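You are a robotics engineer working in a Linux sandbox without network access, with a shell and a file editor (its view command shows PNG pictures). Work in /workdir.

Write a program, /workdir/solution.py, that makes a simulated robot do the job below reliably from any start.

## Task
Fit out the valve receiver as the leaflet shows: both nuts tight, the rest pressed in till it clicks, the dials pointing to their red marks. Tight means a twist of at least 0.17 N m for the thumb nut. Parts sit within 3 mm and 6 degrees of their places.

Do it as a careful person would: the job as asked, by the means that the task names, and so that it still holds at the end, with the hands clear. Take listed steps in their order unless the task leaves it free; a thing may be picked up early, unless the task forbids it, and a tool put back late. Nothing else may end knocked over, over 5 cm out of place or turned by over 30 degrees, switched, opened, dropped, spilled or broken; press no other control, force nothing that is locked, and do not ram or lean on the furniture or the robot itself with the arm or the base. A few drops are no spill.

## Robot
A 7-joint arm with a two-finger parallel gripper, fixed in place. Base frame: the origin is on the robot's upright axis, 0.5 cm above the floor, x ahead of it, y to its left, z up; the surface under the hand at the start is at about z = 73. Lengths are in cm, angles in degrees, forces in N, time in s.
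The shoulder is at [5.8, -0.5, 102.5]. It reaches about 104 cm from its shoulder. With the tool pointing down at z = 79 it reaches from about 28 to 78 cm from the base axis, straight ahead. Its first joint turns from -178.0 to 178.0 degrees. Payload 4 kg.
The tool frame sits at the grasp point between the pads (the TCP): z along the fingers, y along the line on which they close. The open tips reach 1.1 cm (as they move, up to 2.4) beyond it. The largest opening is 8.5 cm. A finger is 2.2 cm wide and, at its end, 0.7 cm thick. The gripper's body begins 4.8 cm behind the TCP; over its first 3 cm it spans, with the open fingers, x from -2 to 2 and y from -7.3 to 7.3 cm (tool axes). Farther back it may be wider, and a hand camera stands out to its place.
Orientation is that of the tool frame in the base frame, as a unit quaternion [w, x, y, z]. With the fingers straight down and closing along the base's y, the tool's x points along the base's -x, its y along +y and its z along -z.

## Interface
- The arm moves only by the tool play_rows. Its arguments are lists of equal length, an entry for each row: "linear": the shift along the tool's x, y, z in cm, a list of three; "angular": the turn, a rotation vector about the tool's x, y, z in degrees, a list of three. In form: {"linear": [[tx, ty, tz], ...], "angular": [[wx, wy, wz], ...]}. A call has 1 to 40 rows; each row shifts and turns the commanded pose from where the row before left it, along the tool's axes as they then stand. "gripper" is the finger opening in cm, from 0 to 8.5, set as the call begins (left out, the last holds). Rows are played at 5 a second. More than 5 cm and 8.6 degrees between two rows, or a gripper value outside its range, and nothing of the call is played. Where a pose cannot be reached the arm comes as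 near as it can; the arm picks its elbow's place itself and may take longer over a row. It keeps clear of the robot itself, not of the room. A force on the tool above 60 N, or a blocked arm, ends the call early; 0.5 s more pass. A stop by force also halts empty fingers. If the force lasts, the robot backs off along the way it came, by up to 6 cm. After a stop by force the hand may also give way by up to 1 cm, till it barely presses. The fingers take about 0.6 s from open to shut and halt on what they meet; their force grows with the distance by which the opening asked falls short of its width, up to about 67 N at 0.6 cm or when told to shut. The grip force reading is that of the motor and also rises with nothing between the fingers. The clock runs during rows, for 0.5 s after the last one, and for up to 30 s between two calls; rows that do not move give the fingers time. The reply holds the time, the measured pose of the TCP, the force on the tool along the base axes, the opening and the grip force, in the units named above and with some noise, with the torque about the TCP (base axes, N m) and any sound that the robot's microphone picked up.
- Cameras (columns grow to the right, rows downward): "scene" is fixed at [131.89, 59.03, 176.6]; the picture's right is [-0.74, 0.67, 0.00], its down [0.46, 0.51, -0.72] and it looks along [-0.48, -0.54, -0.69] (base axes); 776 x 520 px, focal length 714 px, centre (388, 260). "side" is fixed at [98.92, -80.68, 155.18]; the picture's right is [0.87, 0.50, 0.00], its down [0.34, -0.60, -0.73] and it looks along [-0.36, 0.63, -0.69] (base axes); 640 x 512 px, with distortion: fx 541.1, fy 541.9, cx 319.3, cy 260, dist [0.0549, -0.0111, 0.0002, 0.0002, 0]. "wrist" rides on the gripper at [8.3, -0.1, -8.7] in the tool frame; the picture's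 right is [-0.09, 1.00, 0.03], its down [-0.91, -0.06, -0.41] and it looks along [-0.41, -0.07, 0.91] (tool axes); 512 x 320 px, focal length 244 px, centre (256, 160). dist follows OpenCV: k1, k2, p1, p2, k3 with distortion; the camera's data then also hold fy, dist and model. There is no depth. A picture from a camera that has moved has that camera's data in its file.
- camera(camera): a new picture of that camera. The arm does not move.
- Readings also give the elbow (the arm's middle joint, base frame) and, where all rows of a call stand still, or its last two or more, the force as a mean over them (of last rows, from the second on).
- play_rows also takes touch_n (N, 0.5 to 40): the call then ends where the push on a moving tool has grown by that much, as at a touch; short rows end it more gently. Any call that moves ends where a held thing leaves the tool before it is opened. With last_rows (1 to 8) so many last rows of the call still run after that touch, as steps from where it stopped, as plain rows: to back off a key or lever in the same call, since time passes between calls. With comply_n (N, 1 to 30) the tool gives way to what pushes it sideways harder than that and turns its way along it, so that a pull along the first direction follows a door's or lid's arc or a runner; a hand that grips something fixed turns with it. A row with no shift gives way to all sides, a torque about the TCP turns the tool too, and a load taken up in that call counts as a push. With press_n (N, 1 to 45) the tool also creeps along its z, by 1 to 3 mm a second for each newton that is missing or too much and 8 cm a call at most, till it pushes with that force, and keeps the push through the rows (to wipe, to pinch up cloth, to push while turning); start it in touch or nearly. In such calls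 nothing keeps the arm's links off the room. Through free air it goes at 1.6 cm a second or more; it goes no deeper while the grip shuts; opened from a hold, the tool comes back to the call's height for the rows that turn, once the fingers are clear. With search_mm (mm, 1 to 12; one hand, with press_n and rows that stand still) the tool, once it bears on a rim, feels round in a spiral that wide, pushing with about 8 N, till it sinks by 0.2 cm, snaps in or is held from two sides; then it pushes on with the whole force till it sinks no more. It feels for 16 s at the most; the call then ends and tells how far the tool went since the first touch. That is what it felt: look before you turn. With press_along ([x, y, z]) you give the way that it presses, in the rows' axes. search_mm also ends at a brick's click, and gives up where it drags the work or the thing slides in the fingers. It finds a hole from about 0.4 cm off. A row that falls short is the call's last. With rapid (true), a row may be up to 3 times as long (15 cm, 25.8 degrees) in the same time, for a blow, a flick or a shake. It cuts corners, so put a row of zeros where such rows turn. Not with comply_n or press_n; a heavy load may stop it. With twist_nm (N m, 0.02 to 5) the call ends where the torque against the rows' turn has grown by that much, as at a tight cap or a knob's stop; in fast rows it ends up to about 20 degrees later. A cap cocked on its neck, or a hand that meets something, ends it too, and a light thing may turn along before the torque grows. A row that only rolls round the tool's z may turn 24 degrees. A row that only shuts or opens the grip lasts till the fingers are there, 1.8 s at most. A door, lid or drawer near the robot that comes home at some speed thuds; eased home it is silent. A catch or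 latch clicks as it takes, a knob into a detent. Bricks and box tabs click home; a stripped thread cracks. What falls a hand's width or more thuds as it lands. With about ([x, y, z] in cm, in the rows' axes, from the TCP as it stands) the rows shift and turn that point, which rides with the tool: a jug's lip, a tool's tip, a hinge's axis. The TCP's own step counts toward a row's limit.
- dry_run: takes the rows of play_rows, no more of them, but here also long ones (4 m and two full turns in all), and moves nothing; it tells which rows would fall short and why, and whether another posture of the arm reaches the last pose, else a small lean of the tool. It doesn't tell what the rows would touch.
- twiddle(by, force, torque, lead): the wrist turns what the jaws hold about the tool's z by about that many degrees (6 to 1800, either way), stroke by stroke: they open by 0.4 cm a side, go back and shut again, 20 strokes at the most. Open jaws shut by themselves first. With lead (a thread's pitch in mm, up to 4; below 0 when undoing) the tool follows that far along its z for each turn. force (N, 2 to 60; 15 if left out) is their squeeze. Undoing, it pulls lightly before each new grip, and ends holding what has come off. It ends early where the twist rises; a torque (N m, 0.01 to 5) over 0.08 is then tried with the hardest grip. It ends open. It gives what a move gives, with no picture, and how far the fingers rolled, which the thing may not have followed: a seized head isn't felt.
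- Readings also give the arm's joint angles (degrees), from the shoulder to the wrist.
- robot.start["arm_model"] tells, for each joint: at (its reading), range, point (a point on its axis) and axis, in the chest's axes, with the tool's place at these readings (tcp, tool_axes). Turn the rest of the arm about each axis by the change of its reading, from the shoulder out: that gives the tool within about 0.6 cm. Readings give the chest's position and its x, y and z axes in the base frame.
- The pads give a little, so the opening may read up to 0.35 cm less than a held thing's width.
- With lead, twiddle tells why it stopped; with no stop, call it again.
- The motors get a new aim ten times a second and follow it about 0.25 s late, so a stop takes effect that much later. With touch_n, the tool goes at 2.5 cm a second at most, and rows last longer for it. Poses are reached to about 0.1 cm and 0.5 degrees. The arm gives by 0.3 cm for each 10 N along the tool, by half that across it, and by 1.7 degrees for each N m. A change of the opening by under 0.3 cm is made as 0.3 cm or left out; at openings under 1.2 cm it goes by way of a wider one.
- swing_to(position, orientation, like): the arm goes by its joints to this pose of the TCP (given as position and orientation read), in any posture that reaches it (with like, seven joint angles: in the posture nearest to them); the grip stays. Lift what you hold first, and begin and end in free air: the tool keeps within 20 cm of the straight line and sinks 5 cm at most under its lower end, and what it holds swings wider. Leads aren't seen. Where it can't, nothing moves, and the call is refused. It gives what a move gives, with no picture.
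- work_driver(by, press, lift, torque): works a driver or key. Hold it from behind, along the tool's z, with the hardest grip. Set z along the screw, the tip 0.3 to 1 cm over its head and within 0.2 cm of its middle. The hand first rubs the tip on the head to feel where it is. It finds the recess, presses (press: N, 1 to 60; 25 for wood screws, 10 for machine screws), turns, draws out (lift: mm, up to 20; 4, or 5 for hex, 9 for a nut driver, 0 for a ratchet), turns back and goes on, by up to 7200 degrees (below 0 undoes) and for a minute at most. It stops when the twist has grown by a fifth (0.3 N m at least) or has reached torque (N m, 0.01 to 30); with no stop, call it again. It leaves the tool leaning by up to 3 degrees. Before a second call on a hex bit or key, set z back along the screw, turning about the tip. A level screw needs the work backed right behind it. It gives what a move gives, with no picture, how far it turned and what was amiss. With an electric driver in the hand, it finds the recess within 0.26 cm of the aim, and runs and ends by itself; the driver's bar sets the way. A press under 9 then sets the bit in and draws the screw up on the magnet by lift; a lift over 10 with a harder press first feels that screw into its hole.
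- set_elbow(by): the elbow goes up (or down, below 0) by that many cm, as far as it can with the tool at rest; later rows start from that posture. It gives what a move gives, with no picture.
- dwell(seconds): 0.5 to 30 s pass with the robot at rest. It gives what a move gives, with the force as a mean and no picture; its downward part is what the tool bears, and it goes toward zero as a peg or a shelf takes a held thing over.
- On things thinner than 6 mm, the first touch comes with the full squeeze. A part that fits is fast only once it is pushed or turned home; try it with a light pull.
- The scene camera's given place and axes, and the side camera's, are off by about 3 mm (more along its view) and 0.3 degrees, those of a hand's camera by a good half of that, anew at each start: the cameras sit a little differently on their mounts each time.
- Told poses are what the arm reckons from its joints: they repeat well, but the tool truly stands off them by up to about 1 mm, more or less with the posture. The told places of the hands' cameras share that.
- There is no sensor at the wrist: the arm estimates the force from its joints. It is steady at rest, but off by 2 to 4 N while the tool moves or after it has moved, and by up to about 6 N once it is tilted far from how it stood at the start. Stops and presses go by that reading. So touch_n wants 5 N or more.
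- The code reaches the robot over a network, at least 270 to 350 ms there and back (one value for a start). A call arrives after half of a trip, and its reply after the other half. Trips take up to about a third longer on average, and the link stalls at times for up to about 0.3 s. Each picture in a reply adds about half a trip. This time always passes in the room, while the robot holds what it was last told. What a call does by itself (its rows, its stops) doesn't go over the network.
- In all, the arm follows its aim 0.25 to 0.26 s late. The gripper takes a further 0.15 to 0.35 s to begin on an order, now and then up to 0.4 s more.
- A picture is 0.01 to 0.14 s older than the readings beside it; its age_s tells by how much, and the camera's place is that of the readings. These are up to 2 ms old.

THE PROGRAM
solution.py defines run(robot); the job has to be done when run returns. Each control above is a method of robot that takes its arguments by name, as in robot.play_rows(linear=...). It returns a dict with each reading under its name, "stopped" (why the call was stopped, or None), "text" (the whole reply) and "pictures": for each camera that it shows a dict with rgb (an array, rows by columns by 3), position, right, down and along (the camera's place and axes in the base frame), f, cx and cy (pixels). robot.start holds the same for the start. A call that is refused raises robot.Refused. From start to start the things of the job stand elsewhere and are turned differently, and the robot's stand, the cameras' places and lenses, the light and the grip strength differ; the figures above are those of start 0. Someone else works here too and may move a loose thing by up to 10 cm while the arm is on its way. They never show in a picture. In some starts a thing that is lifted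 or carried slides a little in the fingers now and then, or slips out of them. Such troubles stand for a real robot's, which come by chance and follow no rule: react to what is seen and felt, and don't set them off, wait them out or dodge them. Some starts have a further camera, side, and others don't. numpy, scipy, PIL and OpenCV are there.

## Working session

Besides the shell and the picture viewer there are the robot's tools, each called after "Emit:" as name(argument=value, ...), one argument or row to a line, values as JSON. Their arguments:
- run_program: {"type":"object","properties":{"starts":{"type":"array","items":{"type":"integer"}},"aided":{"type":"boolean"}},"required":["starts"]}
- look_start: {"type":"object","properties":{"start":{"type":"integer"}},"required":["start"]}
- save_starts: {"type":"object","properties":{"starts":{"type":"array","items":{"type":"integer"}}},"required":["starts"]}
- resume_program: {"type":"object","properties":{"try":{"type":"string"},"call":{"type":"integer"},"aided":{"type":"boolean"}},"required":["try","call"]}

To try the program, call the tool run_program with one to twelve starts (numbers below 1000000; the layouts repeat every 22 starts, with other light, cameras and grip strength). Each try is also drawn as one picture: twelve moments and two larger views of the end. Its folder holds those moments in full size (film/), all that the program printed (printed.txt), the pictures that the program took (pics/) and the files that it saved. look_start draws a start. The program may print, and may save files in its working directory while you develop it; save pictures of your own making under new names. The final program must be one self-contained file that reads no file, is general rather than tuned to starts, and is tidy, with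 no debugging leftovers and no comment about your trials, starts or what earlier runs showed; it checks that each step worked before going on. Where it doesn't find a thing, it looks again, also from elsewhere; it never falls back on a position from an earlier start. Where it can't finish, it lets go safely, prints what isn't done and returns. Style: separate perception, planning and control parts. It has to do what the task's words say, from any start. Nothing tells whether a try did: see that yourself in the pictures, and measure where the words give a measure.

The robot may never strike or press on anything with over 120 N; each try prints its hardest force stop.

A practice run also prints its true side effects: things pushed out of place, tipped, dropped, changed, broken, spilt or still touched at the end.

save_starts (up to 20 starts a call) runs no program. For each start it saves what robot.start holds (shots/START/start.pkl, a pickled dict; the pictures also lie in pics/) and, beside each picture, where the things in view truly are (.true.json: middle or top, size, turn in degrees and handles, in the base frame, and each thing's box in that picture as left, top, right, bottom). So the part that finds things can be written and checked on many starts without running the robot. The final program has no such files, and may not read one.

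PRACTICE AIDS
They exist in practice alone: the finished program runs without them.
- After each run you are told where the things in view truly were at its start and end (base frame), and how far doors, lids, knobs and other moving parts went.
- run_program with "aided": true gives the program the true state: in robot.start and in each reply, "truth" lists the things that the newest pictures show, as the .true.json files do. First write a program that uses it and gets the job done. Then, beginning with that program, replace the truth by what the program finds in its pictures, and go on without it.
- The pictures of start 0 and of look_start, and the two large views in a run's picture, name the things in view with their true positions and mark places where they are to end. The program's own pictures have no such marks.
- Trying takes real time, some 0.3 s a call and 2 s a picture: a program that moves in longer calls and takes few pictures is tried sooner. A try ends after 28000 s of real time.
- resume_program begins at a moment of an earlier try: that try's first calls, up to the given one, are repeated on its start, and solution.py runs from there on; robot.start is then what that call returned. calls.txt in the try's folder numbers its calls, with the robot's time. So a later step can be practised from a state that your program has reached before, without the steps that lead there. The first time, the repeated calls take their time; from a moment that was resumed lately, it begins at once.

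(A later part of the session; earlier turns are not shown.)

```bash
cd /workdir; cat src/70_job.py src/58_groping.py
```

```text
# ======================================================================================
# Control: the job
# ======================================================================================

SNAP_FORCES = (12, 20, 30, 40, 45, 45, 55)
SILENT_FORCES = {NUT: (), TRANSFORMER: (10,)}    # for the parts that do not click
MOST_EFFORT = 21     # attempts at one part; an impasse counts as three


class Fitter:
    """Fits the parts in the leaflet's order."""

    def __init__(self, robot):
        self.hand, self.bench = Hand(robot), Bench()
        self.scout = Scout(self.hand, self.bench)

    def planner(self, part, without=()):
        return Planner(self.hand.arm, self.hand.mount.true.t, self.bench.without(without), part, self.hand.hold)

    def hover(self, stance):
        """Brings the hand, opened if it is empty, over a stance."""
        hand = self.hand
        if hand.hold:
            above = stance.tool.shifted(Z * HOVER)
        else:
            above = backed(stance.tool, stance.back).shifted(way_out(stance.tool) * HOVER)
            hand.grip(stance.opening)
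        hand.travel(self.scout.room(), above, stance.wrist_way)

    def grasp(self, part, stance):
        """Shuts the fingers on a part."""
        hand, planned = self.hand, stance.hold
        part.tried.append(stance.tool)
        self.hover(stance)
        part.pose, view = stance.part, hand.look()
        there = self.bench.confirm(part, view)
        log('hover shift', part.pose.t - stance.part.t)  #dbg
        report(self, 'hover', [view], part)  #dbg
        if not there:
            raise Trouble("it has moved")
        arrived = hand.reach_in(part.pose @ planned.pose.inverse, stance.back)
        in_hand = hand.tool.inverse @ part.pose
        if arrived:
            hand.grip(0)
        log('width', hand.opening, 'for', planned.width, 'arrived', arrived)  #dbg
        if not (arrived and 0.5 < hand.opening < planned.width + 0.6):
            hand.release(stance)
            raise Trouble("the fingers did not get hold of it")
        hold = Hold(in_hand, planned.contact, hand.opening + 0.1, np.inf, in_hand)
        if (firm := squeezed(part, hold)) and abs(hold.width - planned.width) < 0.5:
            hold.cost, hold.expected = planned.cost, firm
        hand.part, hand.hold = part, hold

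    def take(self, part, stance):
        hand = self.hand
        log('plan', 'direct' if stance.direct else 'relay', '%.1f' % stance.cost, 'lean', angle_between(stance.tool.axis, -Z).round(), stance.hold.contact, stance.opening, part.kind.name, 'back', stance.back)  #dbg
        self.grasp(part, stance)
        if not hand.feel_to(hand.tool.shifted(Z * HOVER), 0.5, 25):
            hand.release(stance)
            raise Trouble("it does not come away")
        view = hand.look()
        refit_hold(part, hand.hold, view)
        report(self, 'lifted', [view], part)  #dbg

    def lay_down(self, part, stance):
        """Leaves the held part on the ground or in a holder; it stays in the hand if it misses the holder."""
        hand = self.hand
        if not self.bench.holder_at(part.kind, stance.part):
            self.hover(stance)
            hand.feel_to(stance.tool.shifted(Z * 0.05), 0.4, 7)
            hand.release(stance)
        elif (holder := self.line_up(part, stance)) and self.insert(part, holder):
            hand.release(stance)

    def put_away(self, taken):
        """Empties the hand: at a place that suits the next grip, else at any free one, else where the part came from."""
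        hand, part = self.hand, self.hand.part
        for anyhow in (False, False, True, True):
            if hand.hold and (stance := self.planner(part).laying_down(anyhow) or anyhow and taken):
                log('laying %.1f' % stance.cost, 'anyhow' * anyhow, 'back' * (stance is taken), stance.part.t, stance.part.R[2])  #dbg
                with suppress(Trouble):
                    self.lay_down(part, stance)
                if hand.hold:
                    part.tried.append(stance.tool)
        if hand.hold:
            hand.feel_to(hand.tool.shifted(Z * (self.bench.table - hand.tool.t[2])), 0.4, 7)
            hand.release()

    def line_up(self, part, stance):
        """Brings the held part just over a seat or holder; returns the pose of that, or None if the plan no longer holds."""
        hand, bench, hold, place = self.hand, self.bench, self.hand.hold, stance.part.t
        on_base = bench.base(place).inverse @ stance.part
        self.hover(stance)
        for height in (0.8, 0.25):
            view = hand.look()
            _, slid = refit_hold(part, hold, view)
            steady = self.scout.follow([view], place) and not slid
            report(self, 'seat', [view], part)  #dbg
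            if not steady:
                return None
            seat = bench.base(place) @ on_base
            hand.move(seat.shifted(seat.axis * (part.depth + height)) @ hold.pose.inverse, 0.5, 4)
        return seat

    def insert(self, part, seat, forces=()):
        """Lowers the held part into a seat, trying spot after spot, and presses it; returns whether it found the holes."""
        def tool_at(spot, height):
            return (seat @ Pose(turn(Z * spot[2]))).shifted(mouth([*spot[:2], height]) - seat.t) @ hand.hold.pose.inverse

        hand, spot, landings, groping = self.hand, np.zeros(3), [-0.2], None
        sight = (seat.t - hand.tool(hand.mount.true.t)) @ seat.R
        mouth, hand.clicked = seat @ Pose(turn(Z * heading(sight)), Z * part.depth), False
        top = tool_at(spot, 0.2)
        for _ in range(14):
            way_down = rows_between(top, tool_at(spot, -part.depth - 0.3), 0.12, 1)
            hand.play(rows_between(hand.tool, top, 0.3, 3) + [STILL] + way_down, touch_n=11)
            press, landing = Press(hand, Pose(seat.R, part.pose.t)), mouth.inverse(part.pose.t)[2]
            surface = max(landings[-1], landing)
            at = mouth.inverse(part.pose.t)  #dbg
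            if not hand.clicked and landing > surface - ENTERED:
                press.wiggle(part.kind.play)
            *reached, height = mouth.inverse(part.pose.t)
            log('poke', spot, at, mouth.inverse(part.pose.t), 'elev %.0f' % (angle_between(sight, Z) - 90))  #dbg
            if hand.clicked or height <= surface - ENTERED:
                if self.bench.parts.index(part) in FORCE_PUSH: forces = ()  #dbg
                press.drive(forces)
                return True
            if not groping: report(self, 'stuck', [hand.look()], part)  #dbg
            groping = groping or Groping(part.kind, unit(sight), landing)
            groping.missed(spot, np.r_[reached, spot[2]], height)
            landings.append(landing)
            spot = groping.next_spot(landing)
            top = tool_at(spot, surface + 0.35)
            hand.move(hand.tool.shifted(seat.axis * 1.6), 0.55)
        hand.move(hand.tool.shifted(seat.axis * HOVER))
        return False

    def may_let_go(self, part):
        """Whether the held part is in its seat after a press.

        A part that has not clicked is left to be pressed from above; the first time only if it is well in.
        """
        hand, bench, hold = self.hand, self.bench, self.hand.hold
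        if bench.parts.index(part) in FORCE_PUSH: return True  #dbg
        part.presses += 1
        log('eased', bench.misfit(part).t, turn_vector(bench.misfit(part).R))  #dbg
        if hand.clicked:
            return True
        hold.expected = hold.pose @ Pose(t=Z * max(-bench.misfit(part).t[2], 0))
        view = hand.look()
        refit_hold(part, hold, view)
        bench.refit_cabinet([view], part.pose.t)
        log('noclick misfit', bench.misfit(part).t, turn_vector(bench.misfit(part).R))  #dbg
        report(self, 'noclick', [view], part)  #dbg
        well_in = bench.misfit(part).t[2] < 0.55 * part.depth
        return bench.is_in_seat(part) and part.kind is not HORN and (well_in or part.kind in SILENT_FORCES or part.presses > 1)

    def seat(self, part, stance):
        """One try at getting the held part into its seat."""
        hand = self.hand
        if not (seat := self.line_up(part, stance)):
            return
        part.tried.append(stance.tool)
        if not self.insert(part, seat, SILENT_FORCES.get(part.kind, SNAP_FORCES)):
            return self.scout.check_cabinet(seat.t)
        if not self.may_let_go(part):
            hand.move(hand.tool.shifted(seat.axis * HOVER), 0.5)
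            raise Trouble("it did not go home")
        hand.release(stance)
        part.settle(hand.clicked)
        part.tried.clear()
        view = hand.look()
        self.bench.refit_cabinet([view], seat.t)
        report(self, 'done', [view], part)  #dbg

    def fetch(self, part):
        """Takes a loose part and seats it or, if it cannot be held well for that, lays it down elsewhere."""
        taken = self.planner(part).taking()
        if not taken:
            if part.effort > 2:
                self.make_room(part)
            raise Impasse("there is no way to take it")
        try:
            self.take(part, taken)
            for _ in range(2):
                if not (stance := self.hand.hold and self.planner(part).seating(taken)):
                    break
                log('seating %.1f' % stance.cost, 'lean', angle_between(stance.tool.axis, -Z).round())  #dbg
                self.seat(part, stance)
        finally:
            self.put_away(taken)

    def make_room(self, part):
        """Frees a part that cannot be taken: lays aside a neighbour that is in the way, or pushes the part along."""
        neighbours = self.bench.neighbours(part, 8)
        for other in neighbours if self.planner(part, neighbours).taking() else ():
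            self.scout.inspect(other)
            if taken := self.planner(other).taking(aside=True):
                try:
                    return self.take(other, taken)
                finally:
                    self.put_away(taken)
        if raking := part.pose and self.planner(part).raking():
            self.rake(*raking)
            part.pose = part.pose.shifted(raking[2])

    def rake(self, tool, wrist_way, shift):
        hand = self.hand
        log('!rake', shift)  #dbg
        hand.grip(0)
        hand.travel(self.scout.room(), tool.shifted(Z * HOVER), wrist_way)
        if hand.feel_to(tool, 0.4, 7):
            hand.feel_to(tool.shifted(shift), 0.3, 10)
        hand.move(hand.arm.raised(hand.tool, HOVER), 1.0)

    def tighten(self, nut):
        """Runs a nut down its stud, stroke by stroke, until it is tight."""
        hand, bench = self.hand, self.bench
        stance, span = self.planner(nut).stroke()
        log('stroke %.1f' % stance.cost, span, 'lean', angle_between(stance.tool.axis, -Z).round(), stance.hold.contact)  #dbg
        if not stance:
            raise Impasse("there is no way to turn it")
        stance.opening = min(stance.opening, stance.hold.width + 0.9)
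        on_cabinet = (bench.cabinet.inverse @ stance.tool).shifted(Z * 0.25)
        nut.tried.append(stance.tool)
        self.hover(stance)
        if not self.scout.follow([hand.look()], stance.part.t):
            raise Trouble("the cabinet has moved")
        try:
            if not hand.reach_in(bench.cabinet @ on_cabinet, stance.back):
                raise Trouble("the fingers did not get round it")
            nut.done = hand.screw_down(bench.cabinet @ on_cabinet, stance, span)
        finally:
            hand.release(stance)
        report(self, 'done',  #dbg
        self.scout.check_cabinet(stance.part.t)
        , nut)  #dbg

    def set_dial(self, dial):
        """Checks that a dial points to its mark, and turns it there if it does not."""
        hand, bench = self.hand, self.bench
        dial.pose = bench.seat(dial)
        views = self.scout.close_views(dial)
        _, dial.pose = bench.sharpen(dial, dial.pose, views, bench.screens(dial, dial.middle))
        error = heading(bench.misfit(dial).R[:, 0])
        log('!dial error %.1f' % error)  #dbg
        report(self, 'dial', views, dial)  #dbg
        dial.done = abs(error) < 4
        if not dial.done and (stance := self.planner(dial).goal.best()):
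            self.grasp(dial, stance)
            hand.orbit(hand.tool.inverse @ bench.seat(dial), -error, 2, twist_nm=0.5)
            hand.release(stance)

    def push_home(self, part):
        """Presses with the shut fingers on a part that is in its seat but not home."""
        hand = self.hand
        if not (stance := self.planner(part).pushing()):
            raise Impasse("there is no way to press it")
        part.tried.append(stance.tool)
        self.hover(stance)
        hand.clicked = False
        hand.feel_to(stance.tool.shifted(-0.3 * Z), 0.2, 8)
        Press(hand, Pose(self.bench.cabinet.R, hand.tool(stance.hold.contact))).drive(SILENT_FORCES.get(part.kind, SNAP_FORCES))
        log('!pushed', hand.tool.t - stance.tool.t, 'lean', angle_between(stance.tool.axis, -Z).round())  #dbg
        part.settle(hand.clicked or hand.tool.t[2] < stance.tool.t[2] + 0.15)
        hand.move(hand.tool.shifted(Z * HOVER), 1.0)

    def advance(self, part):
        """Looks how a part stands, and does the next thing that it needs."""
        if part.kind is DIAL and part.home:
            return self.set_dial(part)
        self.scout.inspect(part)
        part.seated = self.bench.is_in_seat(part) and part.kind is not HORN
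        if not part.seated:
            return self.fetch(part)
        log('!in seat', self.bench.misfit(part).t)  #dbg
        if part.kind is NUT:
            return self.tighten(part)
        if part.kind is TRANSFORMER and self.bench.misfit(part).t[2] < 0.5:
            part.done = True
        else:
            self.push_home(part)

    def attempt(self, part):
        part.effort += 1
        mark(self, part, part.effort)  #dbg
        try:
            self.advance(part)
        except Trouble as trouble:
            log('TROUBLE', trouble)  #dbg
            part.trouble = str(trouble)
            part.effort += 2 * isinstance(trouble, Impasse)
        except Exception:  #dbg
            import traceback; log('!CRASH', traceback.format_exc()); part.effort += 4  #dbg

    def work(self):
        """Does the steps in order. Within a step, a part that gives trouble waits for the others."""
        self.scout.survey()
        for n, part in enumerate(self.bench.parts): part.done = bool(ONLY) and n not in ONLY  #dbg
        parts = iter(self.bench.parts)
        for step in [[next(parts) for _ in step] for step in STEPS]:
            while pending := [part for part in step if not part.done and part.effort < MOST_EFFORT]:
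                self.attempt(min(pending, key=lambda part: part.effort // 3))

    def withdraw(self):
        """Leaves the hand empty and well above the bench."""
        hand = self.hand
        with suppress(Trouble):
            if hand.hold:
                hand.release()
            hand.move(hand.arm.raised(hand.tool, max(self.bench.table + 32 - hand.tool.t[2], 0)))


def run(robot):
    robot = Spy(robot)  #dbg
    fitter = Fitter(robot)
    try:
        fitter.work()
    except Trouble as trouble:
        print(f"Nothing is fitted: {trouble}.")
    except Capped:  #dbg
        return print('CAPPED', sum(part.done for part in fitter.bench.parts))  #dbg
    fitter.withdraw()
    for part in fitter.bench.parts:
        if not part.done:
            print(f"The {part.kind.name} is not done: {part.trouble}.")


ENTERED = 0.2    # how far a part has to sink to count as in its holes


class Groping:
    """Chooses where to try next for holes that a part has missed.

    A spot is a shift along the camera's line of sight, one across it, and a turn.
    """
    SPOTS = np.moveaxis(np.mgrid[-20:21, -12:13, -12:13], 0, -1) * [0.025, 0.025, 1]

    def __init__(self, kind, sight, landing):
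        """The camera errs most along its line of sight, so the height of the first landing hints at the shift."""
        along = np.clip(landing * sight[2] * norm(sight[:2]) / (sight[2] ** 2 + 0.06), -0.3, 0.3)
        spread = 0.1, 0.05, 3.5 if kind in VALVES else 0.5 * kind.play + 0.01
        self.chances = (1 + ((self.SPOTS - X * along) / spread) ** 2 / 3).prod(-1) ** -2
        self.slack = np.array([0.09, 0.09, 1.5 * kind.play + 0.01])
        self.drifts, self.heights = [], {}

    def missed(self, aimed, reached, height):
        """Notes a try: where it was aimed, and where and how low the part got when it was pressed."""
        self.drifts.append(reached - aimed)
        self.heights[tuple(aimed)] = height
        for spot in (aimed, reached):
            self.chances *= 1 - 0.6 * np.exp(-norm((self.SPOTS - spot) / self.slack) ** 4)

    def next_spot(self, surface):
        """A spot where the part turns out to have sunk below the surface, or else the likeliest one."""
        lowest = min(self.heights, key=self.heights.get)
        if self.heights[lowest] < surface - ENTERED:
            return np.array(lowest)
        likeliest = gaussian_filter(self.chances, self.slack / [0.05, 0.05, 2]).argmax()
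        return self.SPOTS.reshape(-1, 3)[likeliest] - np.mean(self.drifts, 0) / 2
```

```bash
cd /workdir; cat src/60_control.py src/65_scout.py
```

```text
# ======================================================================================
# Control: moving the hand
# ======================================================================================


class Trouble(Exception):
    """A step that did not work."""


class Impasse(Trouble):
    """A step that is unlikely to work when it is simply tried again."""


def rows_between(start, goal, step, angle):
    """The shifts and turns, in the tool's axes, of rows that lead evenly from one pose to another."""
    spin = turn_vector(start.R.T @ goal.R)
    count = int(max(norm(goal.t - start.t) / step, norm(spin) / angle)) + 1
    return [((goal.t - start.t) / count @ start.R @ R, spin / count)
            for R in turn(np.outer(np.arange(count) / count, spin))]


STILL = (0 * Z, 0 * Z)
TIGHT = 0.2      # N m; what is asked of a nut, and a margin for the reading
THREAD = 2600    # more than the turn that runs a nut down its stud


class Hand:
    """The robot's controls, and what it last reported."""

    def __init__(self, robot):
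        self.robot, self.arm = robot, Arm(robot.start)
        self.part = self.hold = None
        self.clicked = False
        self.note(robot.start)
        told = self.tool.inverse @ View(self.picture("wrist")).camera
        self.mount = Mount(told, told)

    def note(self, reply):
        """Takes in a reply; returns why the call was stopped, or an empty text."""
        self.tool = Pose(Rotation.from_quat(np.roll(reply["orientation"], -1)).as_matrix(), reply["position"])
        self.joints = np.array(reply["joint angles"])
        self.opening = reply["grip_width"]
        self.force = np.array(reply.get("mean force", reply["contact_force"]))
        self.torque = np.array(reply["torque"])
        self.listen(reply)
        if self.hold:
            part = self.part
            part.pose = self.tool @ self.hold.pose
            if self.opening < 0.5:
                part.last_seen, part.pose = (part.last_seen + part.middle) / 2, None
                self.part = self.hold = None
                raise Trouble("it slipped out of the fingers")
            part.last_seen = part.middle
        return reply.get("stopped") or ""

    def listen(self, reply):
        self.clicked |= any(sound in str(reply.get("heard")) for sound in ("snap", "click"))

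    def picture(self, camera):
        reply = self.robot.camera(camera=camera)
        self.listen(reply)
        return reply["pictures"][camera]

    def look(self):
        return View(self.picture("wrist"), self.mount, self.opening)

    def play(self, rows, **options):
        """Plays rows; returns why they were stopped, or an empty text."""
        options = {name: np.asarray(value).tolist() for name, value in options.items()}
        for begin in range(0, len(rows), 40):
            linear, angular = np.swapaxes(rows[begin:begin + 40], 0, 1).tolist()
            try:
                reply = self.robot.play_rows(linear=linear, angular=angular, **options)
            except self.robot.Refused as refusal:
                raise Trouble(f"a move was refused: {refusal}") from None
            if stopped := self.note(reply):
                return stopped
        return ""

    def move(self, goal, step=3.0, angle=8.0, **options):
        """Moves straight to a pose. A stop for a thing that has left the fingers is no reason to stay."""
        for _ in range(3):
            stopped = self.play(rows_between(self.tool, goal, step, angle), **options)
            if "left the tool" not in stopped:
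                break
        return stopped

    def feel_to(self, goal, step, force):
        """Moves to a pose unless something is in the way; returns whether it got there."""
        return not self.move(goal, step, touch_n=force) or norm(goal.t - self.tool.t) < step

    def grip(self, opening):
        self.play([STILL] * 2, gripper=np.clip(opening, 0, 8.5))

    def release(self, stance=None):
        """Opens the fingers as far as the stance allows and draws them off the part."""
        self.part = self.hold = None
        self.grip(stance.opening if stance else self.opening + 1)
        if stance and stance.back:
            self.move(backed(self.tool, stance.back), 1.0)
        self.move(self.tool.shifted(way_out(self.tool) * HOVER), 1.0)

    def reach_in(self, tool, back):
        """Brings the open fingers from above round a part; returns whether they got there."""
        return all(self.feel_to(backed(tool, distance), 0.4, 7) for distance in sorted({back, 0}, reverse=True))

    def orbit(self, centre, angle, step, **options):
        """Turns about the z axis of a pose in the tool frame."""
        count = int(abs(angle) / step - 0.01) + 1
        return self.play([(0 * Z, centre.axis * angle / count)] * count, about=centre.t, **options)

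    def moment(self, point):
        """The torque on the tool, in the base's axes, about a point in the tool frame."""
        return self.torque - np.cross(self.tool.R @ point, self.force) / 100

    def wind(self, start, stance, span, step, limit):
        """Gives a nut one clockwise stroke and goes back to the start; returns the angle and the twist that the nut bore."""
        centre = stance.hold.pose
        self.grip(0)
        if abs(self.opening - stance.hold.width) > 0.5:
            raise Trouble("it is not between the fingers")
        if self.orbit(centre, -span, step, twist_nm=limit):
            self.orbit(centre, -4, 2)
        loaded = self.moment(centre.t)
        self.grip(stance.opening)
        borne = (loaded - self.moment(centre.t)) @ (self.tool @ centre).axis
        turned = wrap(heading(((self.tool @ centre).inverse @ start @ centre).R[:, 0]) - 90) + 90
        log('NUT turned %.0f borne %.2f' % (turned, borne), (start @ centre).inverse((self.tool @ centre).t))  #dbg
        self.orbit(centre, turned, 20, rapid=True)
        if norm(self.tool.t - start.t) > 0.04:
            self.move(start)
        return turned, borne

    def screw_down(self, start, stance, span):
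        """Turns a nut stroke by stroke; returns whether it came to a halt and bore the full twist again and again."""
        limit, total, proofs = 0.25, 0, []
        for _ in range(80):
            turned, borne = self.wind(start, stance, span, 4 if proofs else 8, limit)
            total += turned
            if borne > TIGHT and (turned < min(span, 30) or total > THREAD):
                proofs.append(min(borne, 0.5))
            elif turned >= min(span - 2, 30):
                proofs.clear()
            if borne <= TIGHT and turned < span - 2:
                limit = min(limit + 0.05, 0.5)
            if sum(proofs) > 0.8 or total > THREAD + 700:
                break
        return sum(proofs) > 0.8

    def swing(self, joints, halvings=3):
        """Goes to a posture by the joints; in shorter legs where the robot finds no way, and at last by rows."""
        goal = self.arm.chain(joints[None])[2][0]
        try:
            stopped = self.note(self.robot.swing_to(
                position=goal.t.tolist(), like=joints.tolist(),
                orientation=np.roll(Rotation.from_matrix(goal.R).as_quat(), 1).tolist()))
        except self.robot.Refused:
            if halvings:
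                self.swing((self.joints + joints) / 2, halvings - 1)
                return self.swing(joints, halvings - 1)
            log('!swing by rows')  #dbg
            stopped = self.move(goal)
        if "left the tool" in stopped and halvings:
            self.swing(joints, halvings - 1)
        elif stopped:
            raise Trouble(f"the arm was stopped on its way: {stopped}")

    def travel(self, room, goal, wrist_way):
        """Goes up as far as needed, swings over the goal and comes down to it, feeling its way."""
        load = self.hold.pose(self.part.shape.skin(0.8)[0]) if self.hold else np.empty((0, 3))
        for _ in range(4):
            route = room.route(self.tool, self.joints, goal, wrist_way, self.opening, load)
            if route and norm(route[0].t - self.tool.t) < 0.5:
                break
            self.move(route[0] if route else self.arm.raised(self.tool, 5))
        else:
            raise Trouble("no clear way for the arm")
        for joints in room.swing_legs(self.joints, route[1]):
            self.swing(joints)
        if norm(goal.t - self.tool.t) > 0.5 and not self.feel_to(goal, 1.0, 12):
            self.move(self.arm.raised(self.tool, HOVER))
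            raise Trouble("the hand was stopped on its way down")


class Press:
    """A push along the z axis of a pose.

    The arm gives under the load, so it is led the other way by as much. It turns with a part that binds in its seat.
    Offsets are pairs of a shift and a turn.
    """

    def __init__(self, hand, place):
        self.hand, self.place, self.start = hand, place, hand.tool
        self.foot, self.axis = hand.tool.inverse(place.t), place.axis @ hand.tool.R
        self.idle_force, self.idle_moment = hand.force, hand.moment(self.foot)
        self.sideways = np.eye(3) - np.outer(place.axis, place.axis)
        self.give = np.array([0.008 * unit((place.t - hand.arm.shoulder) @ self.sideways), 0 * Z])    # per N
        self.force, (self.lead, self.eased) = 0, np.zeros((2, 2, 3))

    def offset(self):
        tool = self.hand.tool
        return np.array([(tool(self.foot) - self.place.t) @ self.sideways, turn_vector(tool.R @ self.start.R.T)])

    def bear(self, force, rows=(STILL,) * 3):
        """Pushes with a force; past what the robot can keep up by itself, by aiming deeper. A stop takes the push off."""
        lead = self.eased - self.give * force
        step, options = (lead - self.lead) / 3 @ self.hand.tool.R, dict(press_n=force, press_along=-self.axis)
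        if force > 45:
            step[0], options = step[0] - self.axis * 0.085 * (force - self.force) / 3, {}
        stopped = self.hand.play([step] * 3 + list(rows), about=self.foot, **options)
        self.force, self.lead = (0, self.offset()) if stopped else (force, lead)

    def measure_give(self):
        shift = 0.035 * (self.hand.force - self.idle_force)
        given = (self.offset() - [shift, 0 * Z] - self.lead) @ self.sideways
        self.give = np.clip(given / self.force, [[-0.025], [-0.12]], [[0.025], [0.12]])

    def ease(self):
        """Lets the next push turn the way that the part is being twisted or tilted; returns whether it is twisted."""
        moment = self.hand.moment(self.foot) - self.idle_moment
        twist, tilt = moment @ self.place.axis, moment @ self.sideways
        binds = abs(twist) > 0.28
        self.eased[1] += binds * np.clip(5 * twist, -2.5, 2.5) * self.place.axis
        self.eased[1] += np.clip(5 * (norm(tilt) - 0.3), 0, 1.5) * unit(tilt)
        log('moment', moment, 'eased', self.eased[1])  #dbg
        return binds

    def wiggle(self, angle):
        """Presses lightly and turns to and fro, so that pins on the rims of their holes slide in."""
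        rows = [(0 * Z, self.axis * angle / 3 * way) for way in np.repeat([1, -1, -1, 1, 0] if angle else [0], 3)]
        for _ in range(3):
            self.bear(14, rows)
            if self.hand.clicked or not self.ease():
                break
        self.place = Pose(self.place.R, self.hand.tool(self.foot))

    def drive(self, forces):
        """Presses with one force after the other until there is a click, and eases off again."""
        hand = self.hand
        for force in (force for force in forces if force >= self.force):
            if hand.clicked or self.place.inverse(hand.tool(self.foot))[2] < -2:
                break
            for stage in [*range(self.force + 15, force - 14, 15), force]:
                self.bear(stage)
            if self.force and not hand.clicked:
                self.measure_give()
                self.ease()
            log('pressed', force, self.place.inverse(hand.tool(self.foot)), self.offset()[1], hand.force - self.idle_force, 'lead', self.lead.ravel())  #dbg
        if self.force:
            self.bear(3)
        log('CLICK' if hand.clicked else 'NO CLICK', self.place.inverse(hand.tool(self.foot)), self.offset()[1])  #dbg


# ======================================================================================
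# Control: looking round
# ======================================================================================

SLANT = 0.7


class Scout:
    """Takes the wrist camera to where it has to look, and keeps the bench up to date."""

    def __init__(self, hand, bench):
        self.hand, self.bench = hand, bench

    def room(self):
        return Room(self.hand.arm, self.bench, self.hand.part)

    def aim(self, room, point, distance, others=(), sides=(Z,)):
        """Points the camera at a place, as far as the arm gets."""
        hand = self.hand
        if viewpoint := room.viewpoint(hand.mount.true, point, distance, hand.joints, others, sides):
            with suppress(Trouble):
                hand.travel(room, *viewpoint)
                if not hand.hold and hand.opening < 1.5:
                    hand.grip(8.5)
                return  #dbg
        log('!aim failed', bool(viewpoint))  #dbg

    def look_at(self, room, point, distance, others=(), sides=(Z,)):
        self.aim(room, point, distance, others, sides)
        return self.hand.look()

    def look_round(self, point, distance):
        """Two views of a point from different sides."""
        room = self.room()
        view = self.look_at(room, point, distance)
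        return [view, self.look_at(room, point, distance, [view])]

    def sweep(self, slant):
        """Views all over the table: from straight above, or slanting in toward the cabinet."""
        bench, room, views = self.bench, self.room(), []
        cells = [(column - 2.5, row * (-1) ** column) for column in range(6) for row in (-1, 0, 1)]
        points = [bench.board((15 + 5 * slant) * (X * x + Y * y)) for x, y in cells if slant or abs(x) > 1 or y < 1]
        for point in min(points, points[::-1], key=lambda order: norm(order[0] - self.hand.tool.t)):
            outward = unit((point - bench.cabinet.t) * [1, 1, 0])
            views.append(self.look_at(room, point, 27, sides=[unit(Z + slant * outward)]))
        return views

    def survey(self):
        """Finds the board, the leaflet, the cabinet and as many of the parts as it can."""
        hand, bench, room = self.hand, self.bench, self.room()
        rough = spot_board([View(hand.picture("scene"))]) or spot_board(
            [self.look_at(room, level(angle) * 55 + Z * NOMINAL_TABLE, 48) for angle in range(-75, 76, 30)])
        for across in (0, -10, 10) if rough else ():
            pictures = []
            for along in range(-40, 41, 16):
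                self.aim(room, rough(X * along + Y * across), 40)
                pictures.append(hand.picture("wrist"))
            hand.mount = calibrate_mount(hand.mount.told, pictures, hand.opening)
            if bench.find_fixtures([View(picture, hand.mount, hand.opening) for picture in pictures]):
                break
        else:
            raise Impasse("the board and the cabinet were not found")
        for slant in (0, SLANT):
            if bench.lost:
                views = self.sweep(slant)
                bench.find_parts(bench.lost, views, bench.board.t, (58, 34))
                report(self, 'survey', views)  #dbg
        bench.headroom = 0

    def follow(self, views, near):
        """Measures the board and the cabinet near a point; False if that was not there and had to be looked for."""
        bench = self.bench
        if not bench.over_cabinet(near):
            bench.refit_board(views, near)
        if bench.refit_cabinet(views, near):
            return True
        log('!cabinet lost')  #dbg
        report(self, 'lost', views)  #dbg
        if not any(bench.find_cabinet(self.look_round(bench.cabinet.t, distance)) for distance in (34, 45)):
            raise Trouble("the cabinet is not where it was")
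        return False

    def check_cabinet(self, near):
        """Measures the cabinet from two sides."""
        views = self.look_round(self.bench.cabinet.t, 28)
        self.follow(views, near)
        return views  #dbg

    def search(self, part):
        """Looks for a lost part round the place where it was last seen, then all over the table."""
        def found(views, centre, half):
            for on_cabinet in (False, True):
                bench.find_parts(bench.lost, views, centre, half, on_cabinet, part.kind)
            report(self, 'search', views, part)  #dbg
            return part.pose

        bench = self.bench
        if part.last_seen is not None:
            below = np.append(part.last_seen[:2], bench.floor(part.last_seen))
            if found(self.look_round(below, 28), below, 28):
                return
        if not any(found(self.sweep(slant), bench.board.t, (64, 40)) for slant in (0, SLANT)):
            raise Impasse("it is nowhere to be seen")

    def close_views(self, part):
        """Views of a part from close by; of a valve that lies or stands on its pins also low ones of those."""
        pose, middle, room = part.pose, part.middle, self.room()
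        views = self.look_round(middle, 13 + part.shape.radius)
        if part.kind in VALVES and pose.axis[2] < 0.7:
            views.append(self.look_at(room, pose.t, 16, sides=[unit(Z - pose.axis)]))
        elif part.kind in VALVES and not self.bench.holder_at(part.kind, pose):
            for _ in range(2):
                views.append(self.look_at(room, pose.t, 16, views[2:], unit(Z + circle(3, 12))))
        self.follow(views, middle)
        return views

    def inspect(self, part):
        """Measures a loose part from close by."""
        for _ in range(3):
            if not part.pose:
                self.search(part)
            views = self.close_views(part)
            self.bench.refit(part, views)
            report(self, 'inspect', views, part)  #dbg
            if part.pose and norm(part.middle - part.last_seen) < 3:
                return
        raise Trouble("it is not where it seemed to be")
```

```bash
cd /workdir; cat src/55_transfers.py
```

```text
# ======================================================================================
# Planning: how to hold a part so that it can be both taken and put in its place
# ======================================================================================

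# By how much the fingers may open beyond a part's width, with the room wanted round them and the cost.
CLEARANCES = [(0.45, 0.0, 1.5), (0.9, 0.15, 0.5), (1.8, 0.35, 0.0)]
# How far the finger tips reach past the middle of a pinch, and how far to its side the pads stand.
PAD_PLACES = np.array([(1.3, 0), (0.9, 0), *product((0.6, 0.35, 0.1), (0, -0.4, 0.4, -0.75, 0.75)), (-0.15, 0)])
RELAY_COST = 1.0
HOVER = 3.0


def fits_in_hand(points, shifts, width):
    """For each shift of some points in the tool frame, whether they can come in from ahead without meeting the hand."""
    low, high = hand_blocks(width).swapaxes(0, 1)
    sideways = np.abs(points[:, 1:2])
    point, block = np.nonzero((sideways > low[:, 1] + 0.1) & (sideways < high[:, 1] + 0.5) & (points[:, 2:] < high[:, 2] + 0.5))
    x, _, z = np.moveaxis(points[point] + shifts[:, None], -1, 0)
    return ~((x > low[block, 0]) & (x < high[block, 0]) & (z < high[block, 2])).any(1)


class Grips:
    """Ways to hold a part: tool poses in its frame, and the pinches' middles in the tool frame."""

    def __init__(self, tools, contacts, widths, waisted, costs, period):
        self.tools, self.contacts, self.widths, self.costs = tools, contacts, widths, costs
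        self.waisted = waisted    # whether the part is wider elsewhere than between the pads
        self.twins = [Pose(turn(Z * angle)) for angle in range(0, 360, period or 15)]

    @classmethod
    def along(cls, part, lines, down, leans, period):
        """Grips that close along lines (pinch, axis, cost), with the tool leaning about each."""
        columns, skin = [], part.shape.skin(0.4)[0]
        depths, sides = PAD_PLACES.T
        for pinch, axis, cost in lines:
            point = pinch.point * part.shape.scale
            offsets = part.shape.cloud - point
            along = offsets @ axis
            near = along[dot(offsets, offsets) - along ** 2 < 1.1]
            width, middle = round(np.ptp(near) + 0.05, 1), (near.min() + near.max()) / 2
            if width > 8.0:
                continue
            wider = offsets[np.abs(along - middle) > width / 2 + 0.04][::3]
            contacts = np.c_[sides, 0 * sides, tip_reach(width) - depths]
            costs = cost + 0.7 * (1.3 - depths) ** 2 + 0.5 * np.abs(sides)
            for ahead in turn(np.outer(leans, axis)) @ unit(down - axis * (axis @ down)):
                R = np.c_[np.cross(axis, ahead), axis, ahead]
                x, _, z = (wider @ R).T[..., None]
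                good = ~((np.abs(x + sides) < 1.1) & (z < depths) & (z > depths - 3.75)).any(0)
                good &= bool(pinch.axes) | (depths + 0.55 * abs(ahead[2]) > 0.3)
                good[good] = fits_in_hand((skin - point - axis * middle) @ R, contacts[good], width)
                columns.append([np.asarray(column)[good] for column in (
                    [R] * len(good), point + axis * middle - contacts @ R.T, contacts, [width] * len(good),
                    [len(wider) > 0] * len(good), costs)])
        R, t, *others = map(np.concatenate, zip(*columns))
        return cls(Poses(R, t), *others, period)

    @classmethod
    def firm(cls, part, roll, camera):
        """The grips in which a part stays as it is. Those in which it hides its foot from the camera cost more."""
        fan = [level(roll + angle) for angle in range(0, part.kind.period or 15, 15)]
        lines = [(pinch, axis, pinch.cost)
                 for pinch in part.kind.pinches if np.isfinite(pinch.cost) for axis in pinch.axes or fan]
        leans = [0] + [side * a for a in (12, 24, 33, 40, 46, 55, 65, 78, 90, 105, 120, 140, 180) for side in (1, -1)]
        grips = cls.along(part, lines, -Z, leans, part.kind.period)
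        eyes = grips.tools(camera[None])[:, 0]
        if part.kind in VALVES:
            grips.costs += 0.6 * np.clip((55 - angle_between(eyes, Z)) / 20, 0, 1)
        if part.kind is HORN:
            grips.costs += 1.5 * part.shape.hides(np.tile(-1.2 * X, (len(eyes), 1)), eyes) * (eyes[:, 2] > 4)
        return grips

    @classmethod
    def makeshift(cls, part):
        """Grips from any side, for getting a part out of an awkward place; it may turn in them."""
        lines = []
        for pinch, angle, tilt in product(part.kind.pinches, range(0, 360, 15), (0, -14, 14, -28, 28)):
            axis = unit(level(angle) + Z * np.tan(np.radians(tilt))) @ part.pose.R
            skew = np.arccos(min(np.abs(np.array(pinch.axes) @ axis).max() if pinch.axes else norm(axis[:2]), 1))
            if skew < 0.3 or part.kind is not HORN:
                lines.append((pinch, axis, 1 + 1.5 * skew + min(pinch.cost, 1.5)))
        return cls.along(part, lines, -part.pose.R[2], (0, -14, 14, -28, 28, -45, 45, -60, 60), 360)

    @classmethod
    def atop(cls, part):
        """The ways of setting the tips of the shut fingers on a part's top."""
        spins, leans = np.array(list(product(range(0, 360, 15), range(-48, 49, 12)))).T
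        R, nothing = turn(np.outer(spins, Z)) @ turn(np.outer(180 + leans, Y)), np.zeros(len(leans))
        contacts = np.outer(-np.sign(leans), X) + Z * tip_reach(0)
        return cls(Poses(R, Z * part.shape.bounds[1] - dot(R, contacts[:, None])), contacts, nothing, nothing > 0, nothing, 360)

    @classmethod
    def present(cls, part, hold):
        """The one grip in which a part is being held."""
        return cls(Poses.of([hold.pose.inverse]), hold.contact[None], np.array([round(hold.width, 1)]),
                   np.ptp(hold.pose(part.shape.vertices), axis=0)[1:2] > hold.width + 0.4, np.zeros(1), part.kind.period)


def backed(tool, distance):
    return tool.shifted(-distance * tool.axis)


def way_out(tool):
    """The way up that slides the pads along themselves."""
    return unit(Z - tool.R[:, 1] * tool.R[2, 1])


def roll_of(part, hold):
    """The heading, in a part's own frame, of the line across it that is to be level while it lies."""
    if hold:
        return heading(hold.pose.R[1])
    return heading(np.cross(part.pose.R[2], Z)) if abs(part.pose.axis[2]) < 0.9 else 0


@dataclass
class Stance:
    """Where the hand takes or leaves a part, and how far it may open there."""
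    cost: float
    part: Pose = None
    hold: Hold = None
    wrist_way: int = 0
    opening: float = 0.0
    back: float = 0.0     # how far the hand has to draw back along its fingers before it can rise
    direct: bool = True

    def __bool__(self):
        return bool(np.isfinite(self.cost))

    @property
    def tool(self):
        return self.part @ self.hold.pose.inverse


class Site:
    """A place of a part, and what each of the wanted grips costs there."""

    def __init__(self, room, part, pose, grips, lean_cost, wanted=True):
        self.room, self.pose, self.grips = room, pose, grips
        self.tools = Poses.of([pose @ twin @ grips.tools for twin in grips.twins])
        self.widths = np.tile(grips.widths, len(grips.twins))
        self.around = room.close_up(pose(part.shape.middle))
        self.itself = Relief(lambda grid: 0 * grid[..., 2], pose(part.shape.cloud), pose(part.shape.middle), 9, 0.1)
        leans, tilts = angle_between(self.tools.axis, -Z), self.tools.R[:, 2, 1]
        possible = np.resize(wanted, len(leans)) & (leans < 92) & (np.abs(tilts) < 0.6)
        self.all_costs = np.where(possible, lean_cost * (leans / 45) ** 2 + 6 * tilts ** 2, np.inf)
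        for tool in part.tried:
            self.all_costs += 2 * np.exp(-3 * ((self.tools.R - tool.R) ** 2).sum((1, 2)) - norm(self.tools.t - tool.t) / 2)
        self.ways, (self.openings, self.backs) = np.zeros(len(leans), int), np.zeros((2, len(leans)))
        for more_costs in (self.posture_costs, self.pad_costs, self.body_costs, self.approach_costs):
            chosen = np.flatnonzero(np.isfinite(self.all_costs))
            for width in set(self.widths[chosen]):
                group = chosen[self.widths[chosen] == width]
                for batch in np.array_split(group, len(group) // 500 + 1):
                    self.all_costs[batch] += more_costs(batch, width)
        self.costs = self.all_costs.reshape(len(grips.twins), -1).min(0)

    def posture_costs(self, batch, _):
        arm, tools = self.room.arm, self.tools[batch]
        low, high, aloft = map(arm.postures, (tools, tools.shifted(Z * HOVER), arm.raised(tools, 12)))
        costs = np.where(np.abs(high - low).max(-1) < 40, np.maximum(strain(low), strain(high)), np.inf)
        costs += 2.5 * (np.isinf(strain(aloft)) | (np.abs(aloft - high).max(-1) > 70))
        self.ways[batch] = costs.argmin(0)
        return np.where(self.room.arm_gaps(low[0]) > 0.5, costs.min(0), np.inf)

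    def pad_costs(self, batch, width):
        tools, costs = self.tools[batch], np.full(len(batch), np.inf)
        gaps = self.around.gaps(tools(hand_points(width)[0]), 0.0)
        fitting = np.flatnonzero(gaps > 0.08)
        for extra, margin, cost in CLEARANCES:
            opening = min(round(width + extra, 2), 8.5)
            fitting = fitting[self.around.gaps(tools[fitting](hand_points(opening)[0]), margin) > 0.08]
            costs[fitting], self.openings[batch[fitting]] = cost, opening
        return costs + 2 * np.maximum(0.3 - gaps, 0)

    def body_costs(self, batch, width):
        points = self.tools[batch](hand_points(min(round(width + 0.9, 1), 8.5))[1])
        cramped = self.room.relief.gaps(points, 1.0) < 0.7
        self.openings[batch[cramped]] = np.minimum(self.openings[batch[cramped]], width + 0.9)
        return np.where(self.room.relief.gaps(points, 0.4) > 0.2, 0.8 * cramped, np.inf)

    def approach_costs(self, batch, width):
        """Where the part overhangs the hand, that has to come in along its fingers."""
        costs, (pads, body) = np.full(len(batch), np.inf), hand_points(min(round(width + 0.9, 1), 8.5))
        for back in (0, 1.5, 3, 5):
            left = np.flatnonzero(np.isinf(costs))
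            tools, waisted = backed(self.tools[batch[left]], back), self.grips.waisted[batch[left] % len(self.grips.costs)]
            clear = (self.itself.gaps(tools(body), 0.1) > 0.2) & ~(waisted & (self.itself.gaps(tools(pads), 0.2) < 0))
            if back:
                clear &= (self.around.gaps(tools(pads), 0.0) > 0.08) & (self.room.relief.gaps(tools(body), 0.4) > 0.2)
                self.openings[batch[left]] = np.minimum(self.openings[batch[left]], width + 0.9)
            costs[left[clear]], self.backs[batch[left]] = 0.5 * np.sqrt(back), back
        return costs

    def stance(self, index, cost):
        grips = self.grips
        twin, grip = divmod(index, len(grips.costs))
        hold = Hold(grips.tools[grip].inverse, grips.contacts[grip], grips.widths[grip], grips.costs[grip])
        return Stance(cost, self.pose @ grips.twins[twin], hold, self.ways[index], self.openings[index], self.backs[index])

    def best(self, other_costs=0.0):
        """The stance for the grip that costs least, together with what it costs elsewhere."""
        costs = self.grips.costs + self.costs + other_costs
        grip = costs.argmin()
        return self.stance(self.all_costs[grip::len(costs)].argmin() * len(costs) + grip, costs[grip])


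class Planner:
    """Plans the way of one part to its seat: straight there, or by a place where it is laid down and taken anew."""

    def __init__(self, arm, camera, bench, part, hold=None):
        self.bench, self.part, self.seat = bench, part, bench.seat(part)
        self.room = Room(arm, bench, part)
        self.hold, self.roll = hold, roll_of(part, hold)
        self.firm = Grips.firm(part, self.roll, camera)
        self.lying = turn(part.kind.rests[0]) @ turn(Z * -self.roll * part.kind.is_round)
        self.lean_cost = 4 if part.kind is NUT else 1
        self.goal = self.site(self.seat, self.firm, self.lean_cost)

    def site(self, pose, grips, lean_cost=0.5, wanted=True):
        return Site(self.room, self.part, pose, grips, lean_cost, wanted)

    def free_spots(self, count):
        """Level places in easy reach with much room round them; for a part that can roll, on the board if possible."""
        bench, shoulder = self.bench, self.room.arm.shoulder
        grid = bench.board(level_grid((0, -6, 0), (42, 18), 1.0)).reshape(-1, 3)
        grid[:, 2] = bench.ground(grid)
        size = self.part.shape.radius + 1
        rings = grid[:, None] + circle(size, 12)
        even = (np.ptp(bench.ground(rings), axis=1) < 0.1) & bench.on_table(grid[:, None] + circle(size + 6, 12)).all(1)
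        scores = sum(self.room.relief.gaps(grid[:, None], size + margin) > -height
                     for margin, height in ((0, 0.1), (1.5, 0.1), (3, 1), (5, 2), (8, 4), (12, 8)))
        scores = np.where(even & (self.room.relief.gaps(grid[:, None], size - 0.5) > -0.1), scores, -np.inf)
        scores += 3 * self.part.kind.is_round * (grid[:, 2] > bench.table) - np.abs(norm((grid - shoulder)[:, :2]) - 52) / 5
        return strongest([find for find in zip(scores, grid) if np.isfinite(find[0])], 8, count)

    def rated(self, poses, onward):
        """Poses, each with the cost of taking the part there and going on, which each firm grip does at its own cost."""
        wanted = self.firm.costs + onward < min(self.firm.costs + onward) + 6
        costs = [self.site(pose, self.firm, wanted=wanted).best(onward).cost for pose in poses]
        return sorted(zip(costs, poses), key=first)

    @cached_property
    def relays(self):
        """Rated poses in which the part may be laid down on its way."""
        poses = self.laid_out(np.eye(3) if self.part.kind in (TRANSFORMER, NUT, DIAL) else self.lying)
        by_holders = [self.site(pose, self.firm).costs + cost + RELAY_COST for cost, pose in self.holders]
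        return self.rated(poses, np.min([self.goal.costs, *by_holders], 0))

    @cached_property
    def holders(self):
        """Rated poses in those of the board's holders in which there is room for the part."""
        body = self.part.shape.cloud[self.part.shape.cloud[:, 2] > 0.3]
        return self.rated([pose for pose in self.bench.holders(self.part.kind)
                           if self.room.close_up(pose.t).gaps(pose(body), 0.1) > -0.35], self.goal.costs + 1.5)

    def detours(self):
        """Worse poses to leave the part in: tipped, so that it drops into a relay's pose, or halfway turned over."""
        tips = turn([0 * Z] + [level(side) * tip for tip in (25, 45) for side in range(0, 360, 45)])
        detours = [(cost + 6 * (1 - R[2, 2]), self.grounded(R @ pose.R, pose(self.part.shape.middle)).shifted(Z * 0.7))
                   for cost, pose in self.relays[:8] for R in tips]
        return detours + [(8, pose.shifted(Z * 0.3)) for pose in self.laid_out(self.lying) if self.part.pose.axis[2] < -0.8]

    def grounded(self, R, spot):
        """The pose with these axes in which the part touches the ground at a spot."""
        pose = Pose(R, spot) @ Pose(t=-self.part.shape.middle)
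        return pose.shifted(Z * (self.bench.ground(spot) - pose(self.part.shape.vertices)[:, 2].min()))

    def laid_out(self, rest):
        """Poses at free places in which the part is turned as in this rest, with any heading."""
        return [self.grounded(R @ rest, spot) for spot in self.free_spots(4) for R in turn(np.outer(range(0, 360, 30), Z))]

    def by_relay(self, relays, grips, costs_so_far, to_beat):
        """The best site for laying the part down and the cost of going on from there, if it beats a cost."""
        best = None
        for onward, pose in sorted(relays, key=first):
            if onward + (grips.costs + costs_so_far).min() / 2 + 0.3 >= to_beat:
                break
            site = self.site(pose, grips, wanted=np.isfinite(costs_so_far))
            cost = onward + site.best(costs_so_far).cost / 2
            if cost < to_beat:
                best, to_beat = site, cost
        return best, to_beat

    def taking(self, aside=False):
        """The stance for taking the part, to its seat or only aside."""
        def better(source, relays):
            relay, cost = self.by_relay(relays, source.grips, source.costs, best.cost - RELAY_COST)
            log('   relay %.1f' % cost, relay and relay.pose.t, relay and relay.pose.R[2], source is firm)  #dbg
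            return replace(source.best(relay.costs), cost=cost + RELAY_COST, direct=False) if relay else best

        firm = self.site(self.part.pose, self.firm)
        best = Stance(np.inf) if aside else firm.best(self.goal.costs)
        if best.cost > 4:
            best = better(firm, self.relays + self.holders)
        if best.cost < 5.5:
            return best
        makeshift = self.site(self.part.pose, Grips.makeshift(self.part))
        best = better(makeshift, self.relays)
        if not best and (anyhow := firm.best() or makeshift.best()):
            detours = self.detours()
            best = better(firm, detours) or better(makeshift, detours) or replace(anyhow, direct=False)
        return best

    def seating(self, taken):
        """The stance for putting the part into its seat as it is held, unless it had better be taken anew."""
        def best(hold):
            return self.site(self.seat, Grips.present(self.part, hold), self.lean_cost).best(self.hold.cost)

        stance, change = best(self.hold), self.hold.pose @ taken.hold.pose.inverse
        if not taken.direct:
            return stance if stance.cost < 4 else Stance(np.inf)
        as_planned = norm(change(self.hold.contact) - self.hold.contact) < 0.4 and norm(turn_vector(change.R)) < 6
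        return best(taken.hold) if as_planned and not stance else stance

    def laying_down(self, anyhow):
        """The stance for laying the held part down: well for taking it again, or just as it hangs."""
        def best(relays, drops, holders=()):
            for drop in drops:
                raised = [*holders, *((cost, pose.shifted(Z * drop)) for cost, pose in relays)]
                if site := self.by_relay(raised, Grips.present(self.part, self.hold), np.zeros(1), np.inf)[0]:
                    return site.best()
            return Stance(np.inf)

        if anyhow:
            return best([(0, pose) for pose in self.laid_out(self.part.pose.R)], (0, 0.3, 0.8, 2))
        return best(self.relays, (0, 0.3), self.holders if np.isfinite(self.hold.cost) else ()) or best(self.detours(), (0, 0.3))

    def raking(self):
        """How the shut fingers can push the part to a better place: their pose, the wrist way and the shift; or None."""
        part, options = self.part, []
        body = part.pose(part.shape.skin(0.3)[0])
        scene = Relief(self.room.ground, np.vstack([self.room.points, part.pose(part.shape.cloud)]), part.middle, 16, 0.1)
        for way, length in product(map(level, range(0, 360, 20)), (1.5, 3, 6, 9)):
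            end, path = part.middle + way * length, body + way * np.arange(0.5, length + 0.1, 0.5)[:, None, None]
            if self.room.close_up(part.middle).gaps(path, 0.0).min() > -0.4 and self.bench.on_table(end + way * 6):
                ease = min(self.site(part.pose.shifted(way * length), self.firm).best().cost, 8)
                options.append((ease + max(norm((end - self.room.arm.shoulder)[:2]) - 65, 0) / 2 - length / 10, way * length))
        return next(filter(None, (self.push(body, scene, shift) for _, shift in sorted(options, key=first))), None)

    def push(self, body, scene, shift):
        """The pose and wrist way from which the shut fingers can give the part a shift, and their own shift; or None."""
        room, middle, way, (pads, rest) = self.room, self.part.middle, unit(shift), hand_points(0)
        R = np.array([turn(level(side) * lean) @ turn(Z * roll) @ turn(Y * 180) for lean in (0, 20, 35, 50, 62, 72)
                      for side in range(0, 360 if lean else 1, 20) for roll in range(0, 360, 30)])
        tips, height = Poses(R, np.zeros((len(R), 3)))(pads), np.ptp(body[:, 2])
        low = tips[..., 2] - tips[..., 2].min(1, keepdims=True) < height
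        noses = (tips * low[..., None]).sum(1) / low.sum(1, keepdims=True)
        behind = np.where(low, (tips - noses[:, None]) @ way, 0).max(1) + ((middle - body) @ way).max() + 0.5
        places = middle - noses - np.outer(behind, way)
        places[:, 2] = body[:, 2].min() - tips[..., 2].min(1)
        lifts = np.maximum(0.25 - scene.gaps(tips + places[:, None], 0.1), 0.25)
        start, halfway, end = (Poses(R, places + np.outer(lifts, Z) + (shift + way / 2) * share) for share in (0, 0.5, 1))
        before, after = room.arm.postures(start), room.arm.postures(end)
        clear = (lifts < 0.6 * height) & (room.arm_gaps(before[0]) > 0.5) & (np.abs(after - before).max(-1) < 60)
        for tools in (start, halfway, end):
            clear &= (room.close_up(middle).gaps(tools(pads), 0.0) > 0.1) & (room.relief.gaps(tools(rest), 0.4) > 0.3)
        costs = np.where(clear, np.maximum(strain(before), strain(after)) + 2 * lifts + R[:, 2, 2], np.inf)
        wrist_way, index = np.unravel_index(costs.argmin(), costs.shape)
        return (start[index], wrist_way, shift + way / 2) if np.isfinite(costs.min()) else None

    def pushing(self):
        """The stance for pressing on the part in its seat with shut fingers."""
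        return replace(self.site(self.seat, Grips.atop(self.part), 2).best(), opening=0)

    def stroke(self):
        """The stance at which the longest easy stroke for turning a seated nut begins, and its angle."""
        site, twins = self.goal, len(self.firm.twins)
        costs = site.all_costs.reshape(twins, -1)
        joints = self.room.arm.postures(site.tools)[site.ways, np.arange(len(site.ways))].reshape(twins, -1, 7)
        smooth = np.abs(joints - np.roll(joints, 1, 0)).max(-1) < 35
        best, worst = (np.inf, 0, 0), costs
        for steps in range(1, 12):
            worst = np.where(np.roll(smooth, steps - 1, 0), np.maximum(worst, np.roll(costs, steps, 0)), np.inf)
            total = worst / 3 + self.firm.costs + 5 * np.abs(self.firm.contacts[:, 0]) + 14 / steps
            best = min(best, (total.min(), total.argmin(), steps))
        cost, index, steps = best
        return site.stance(index, cost), 15 * steps
```

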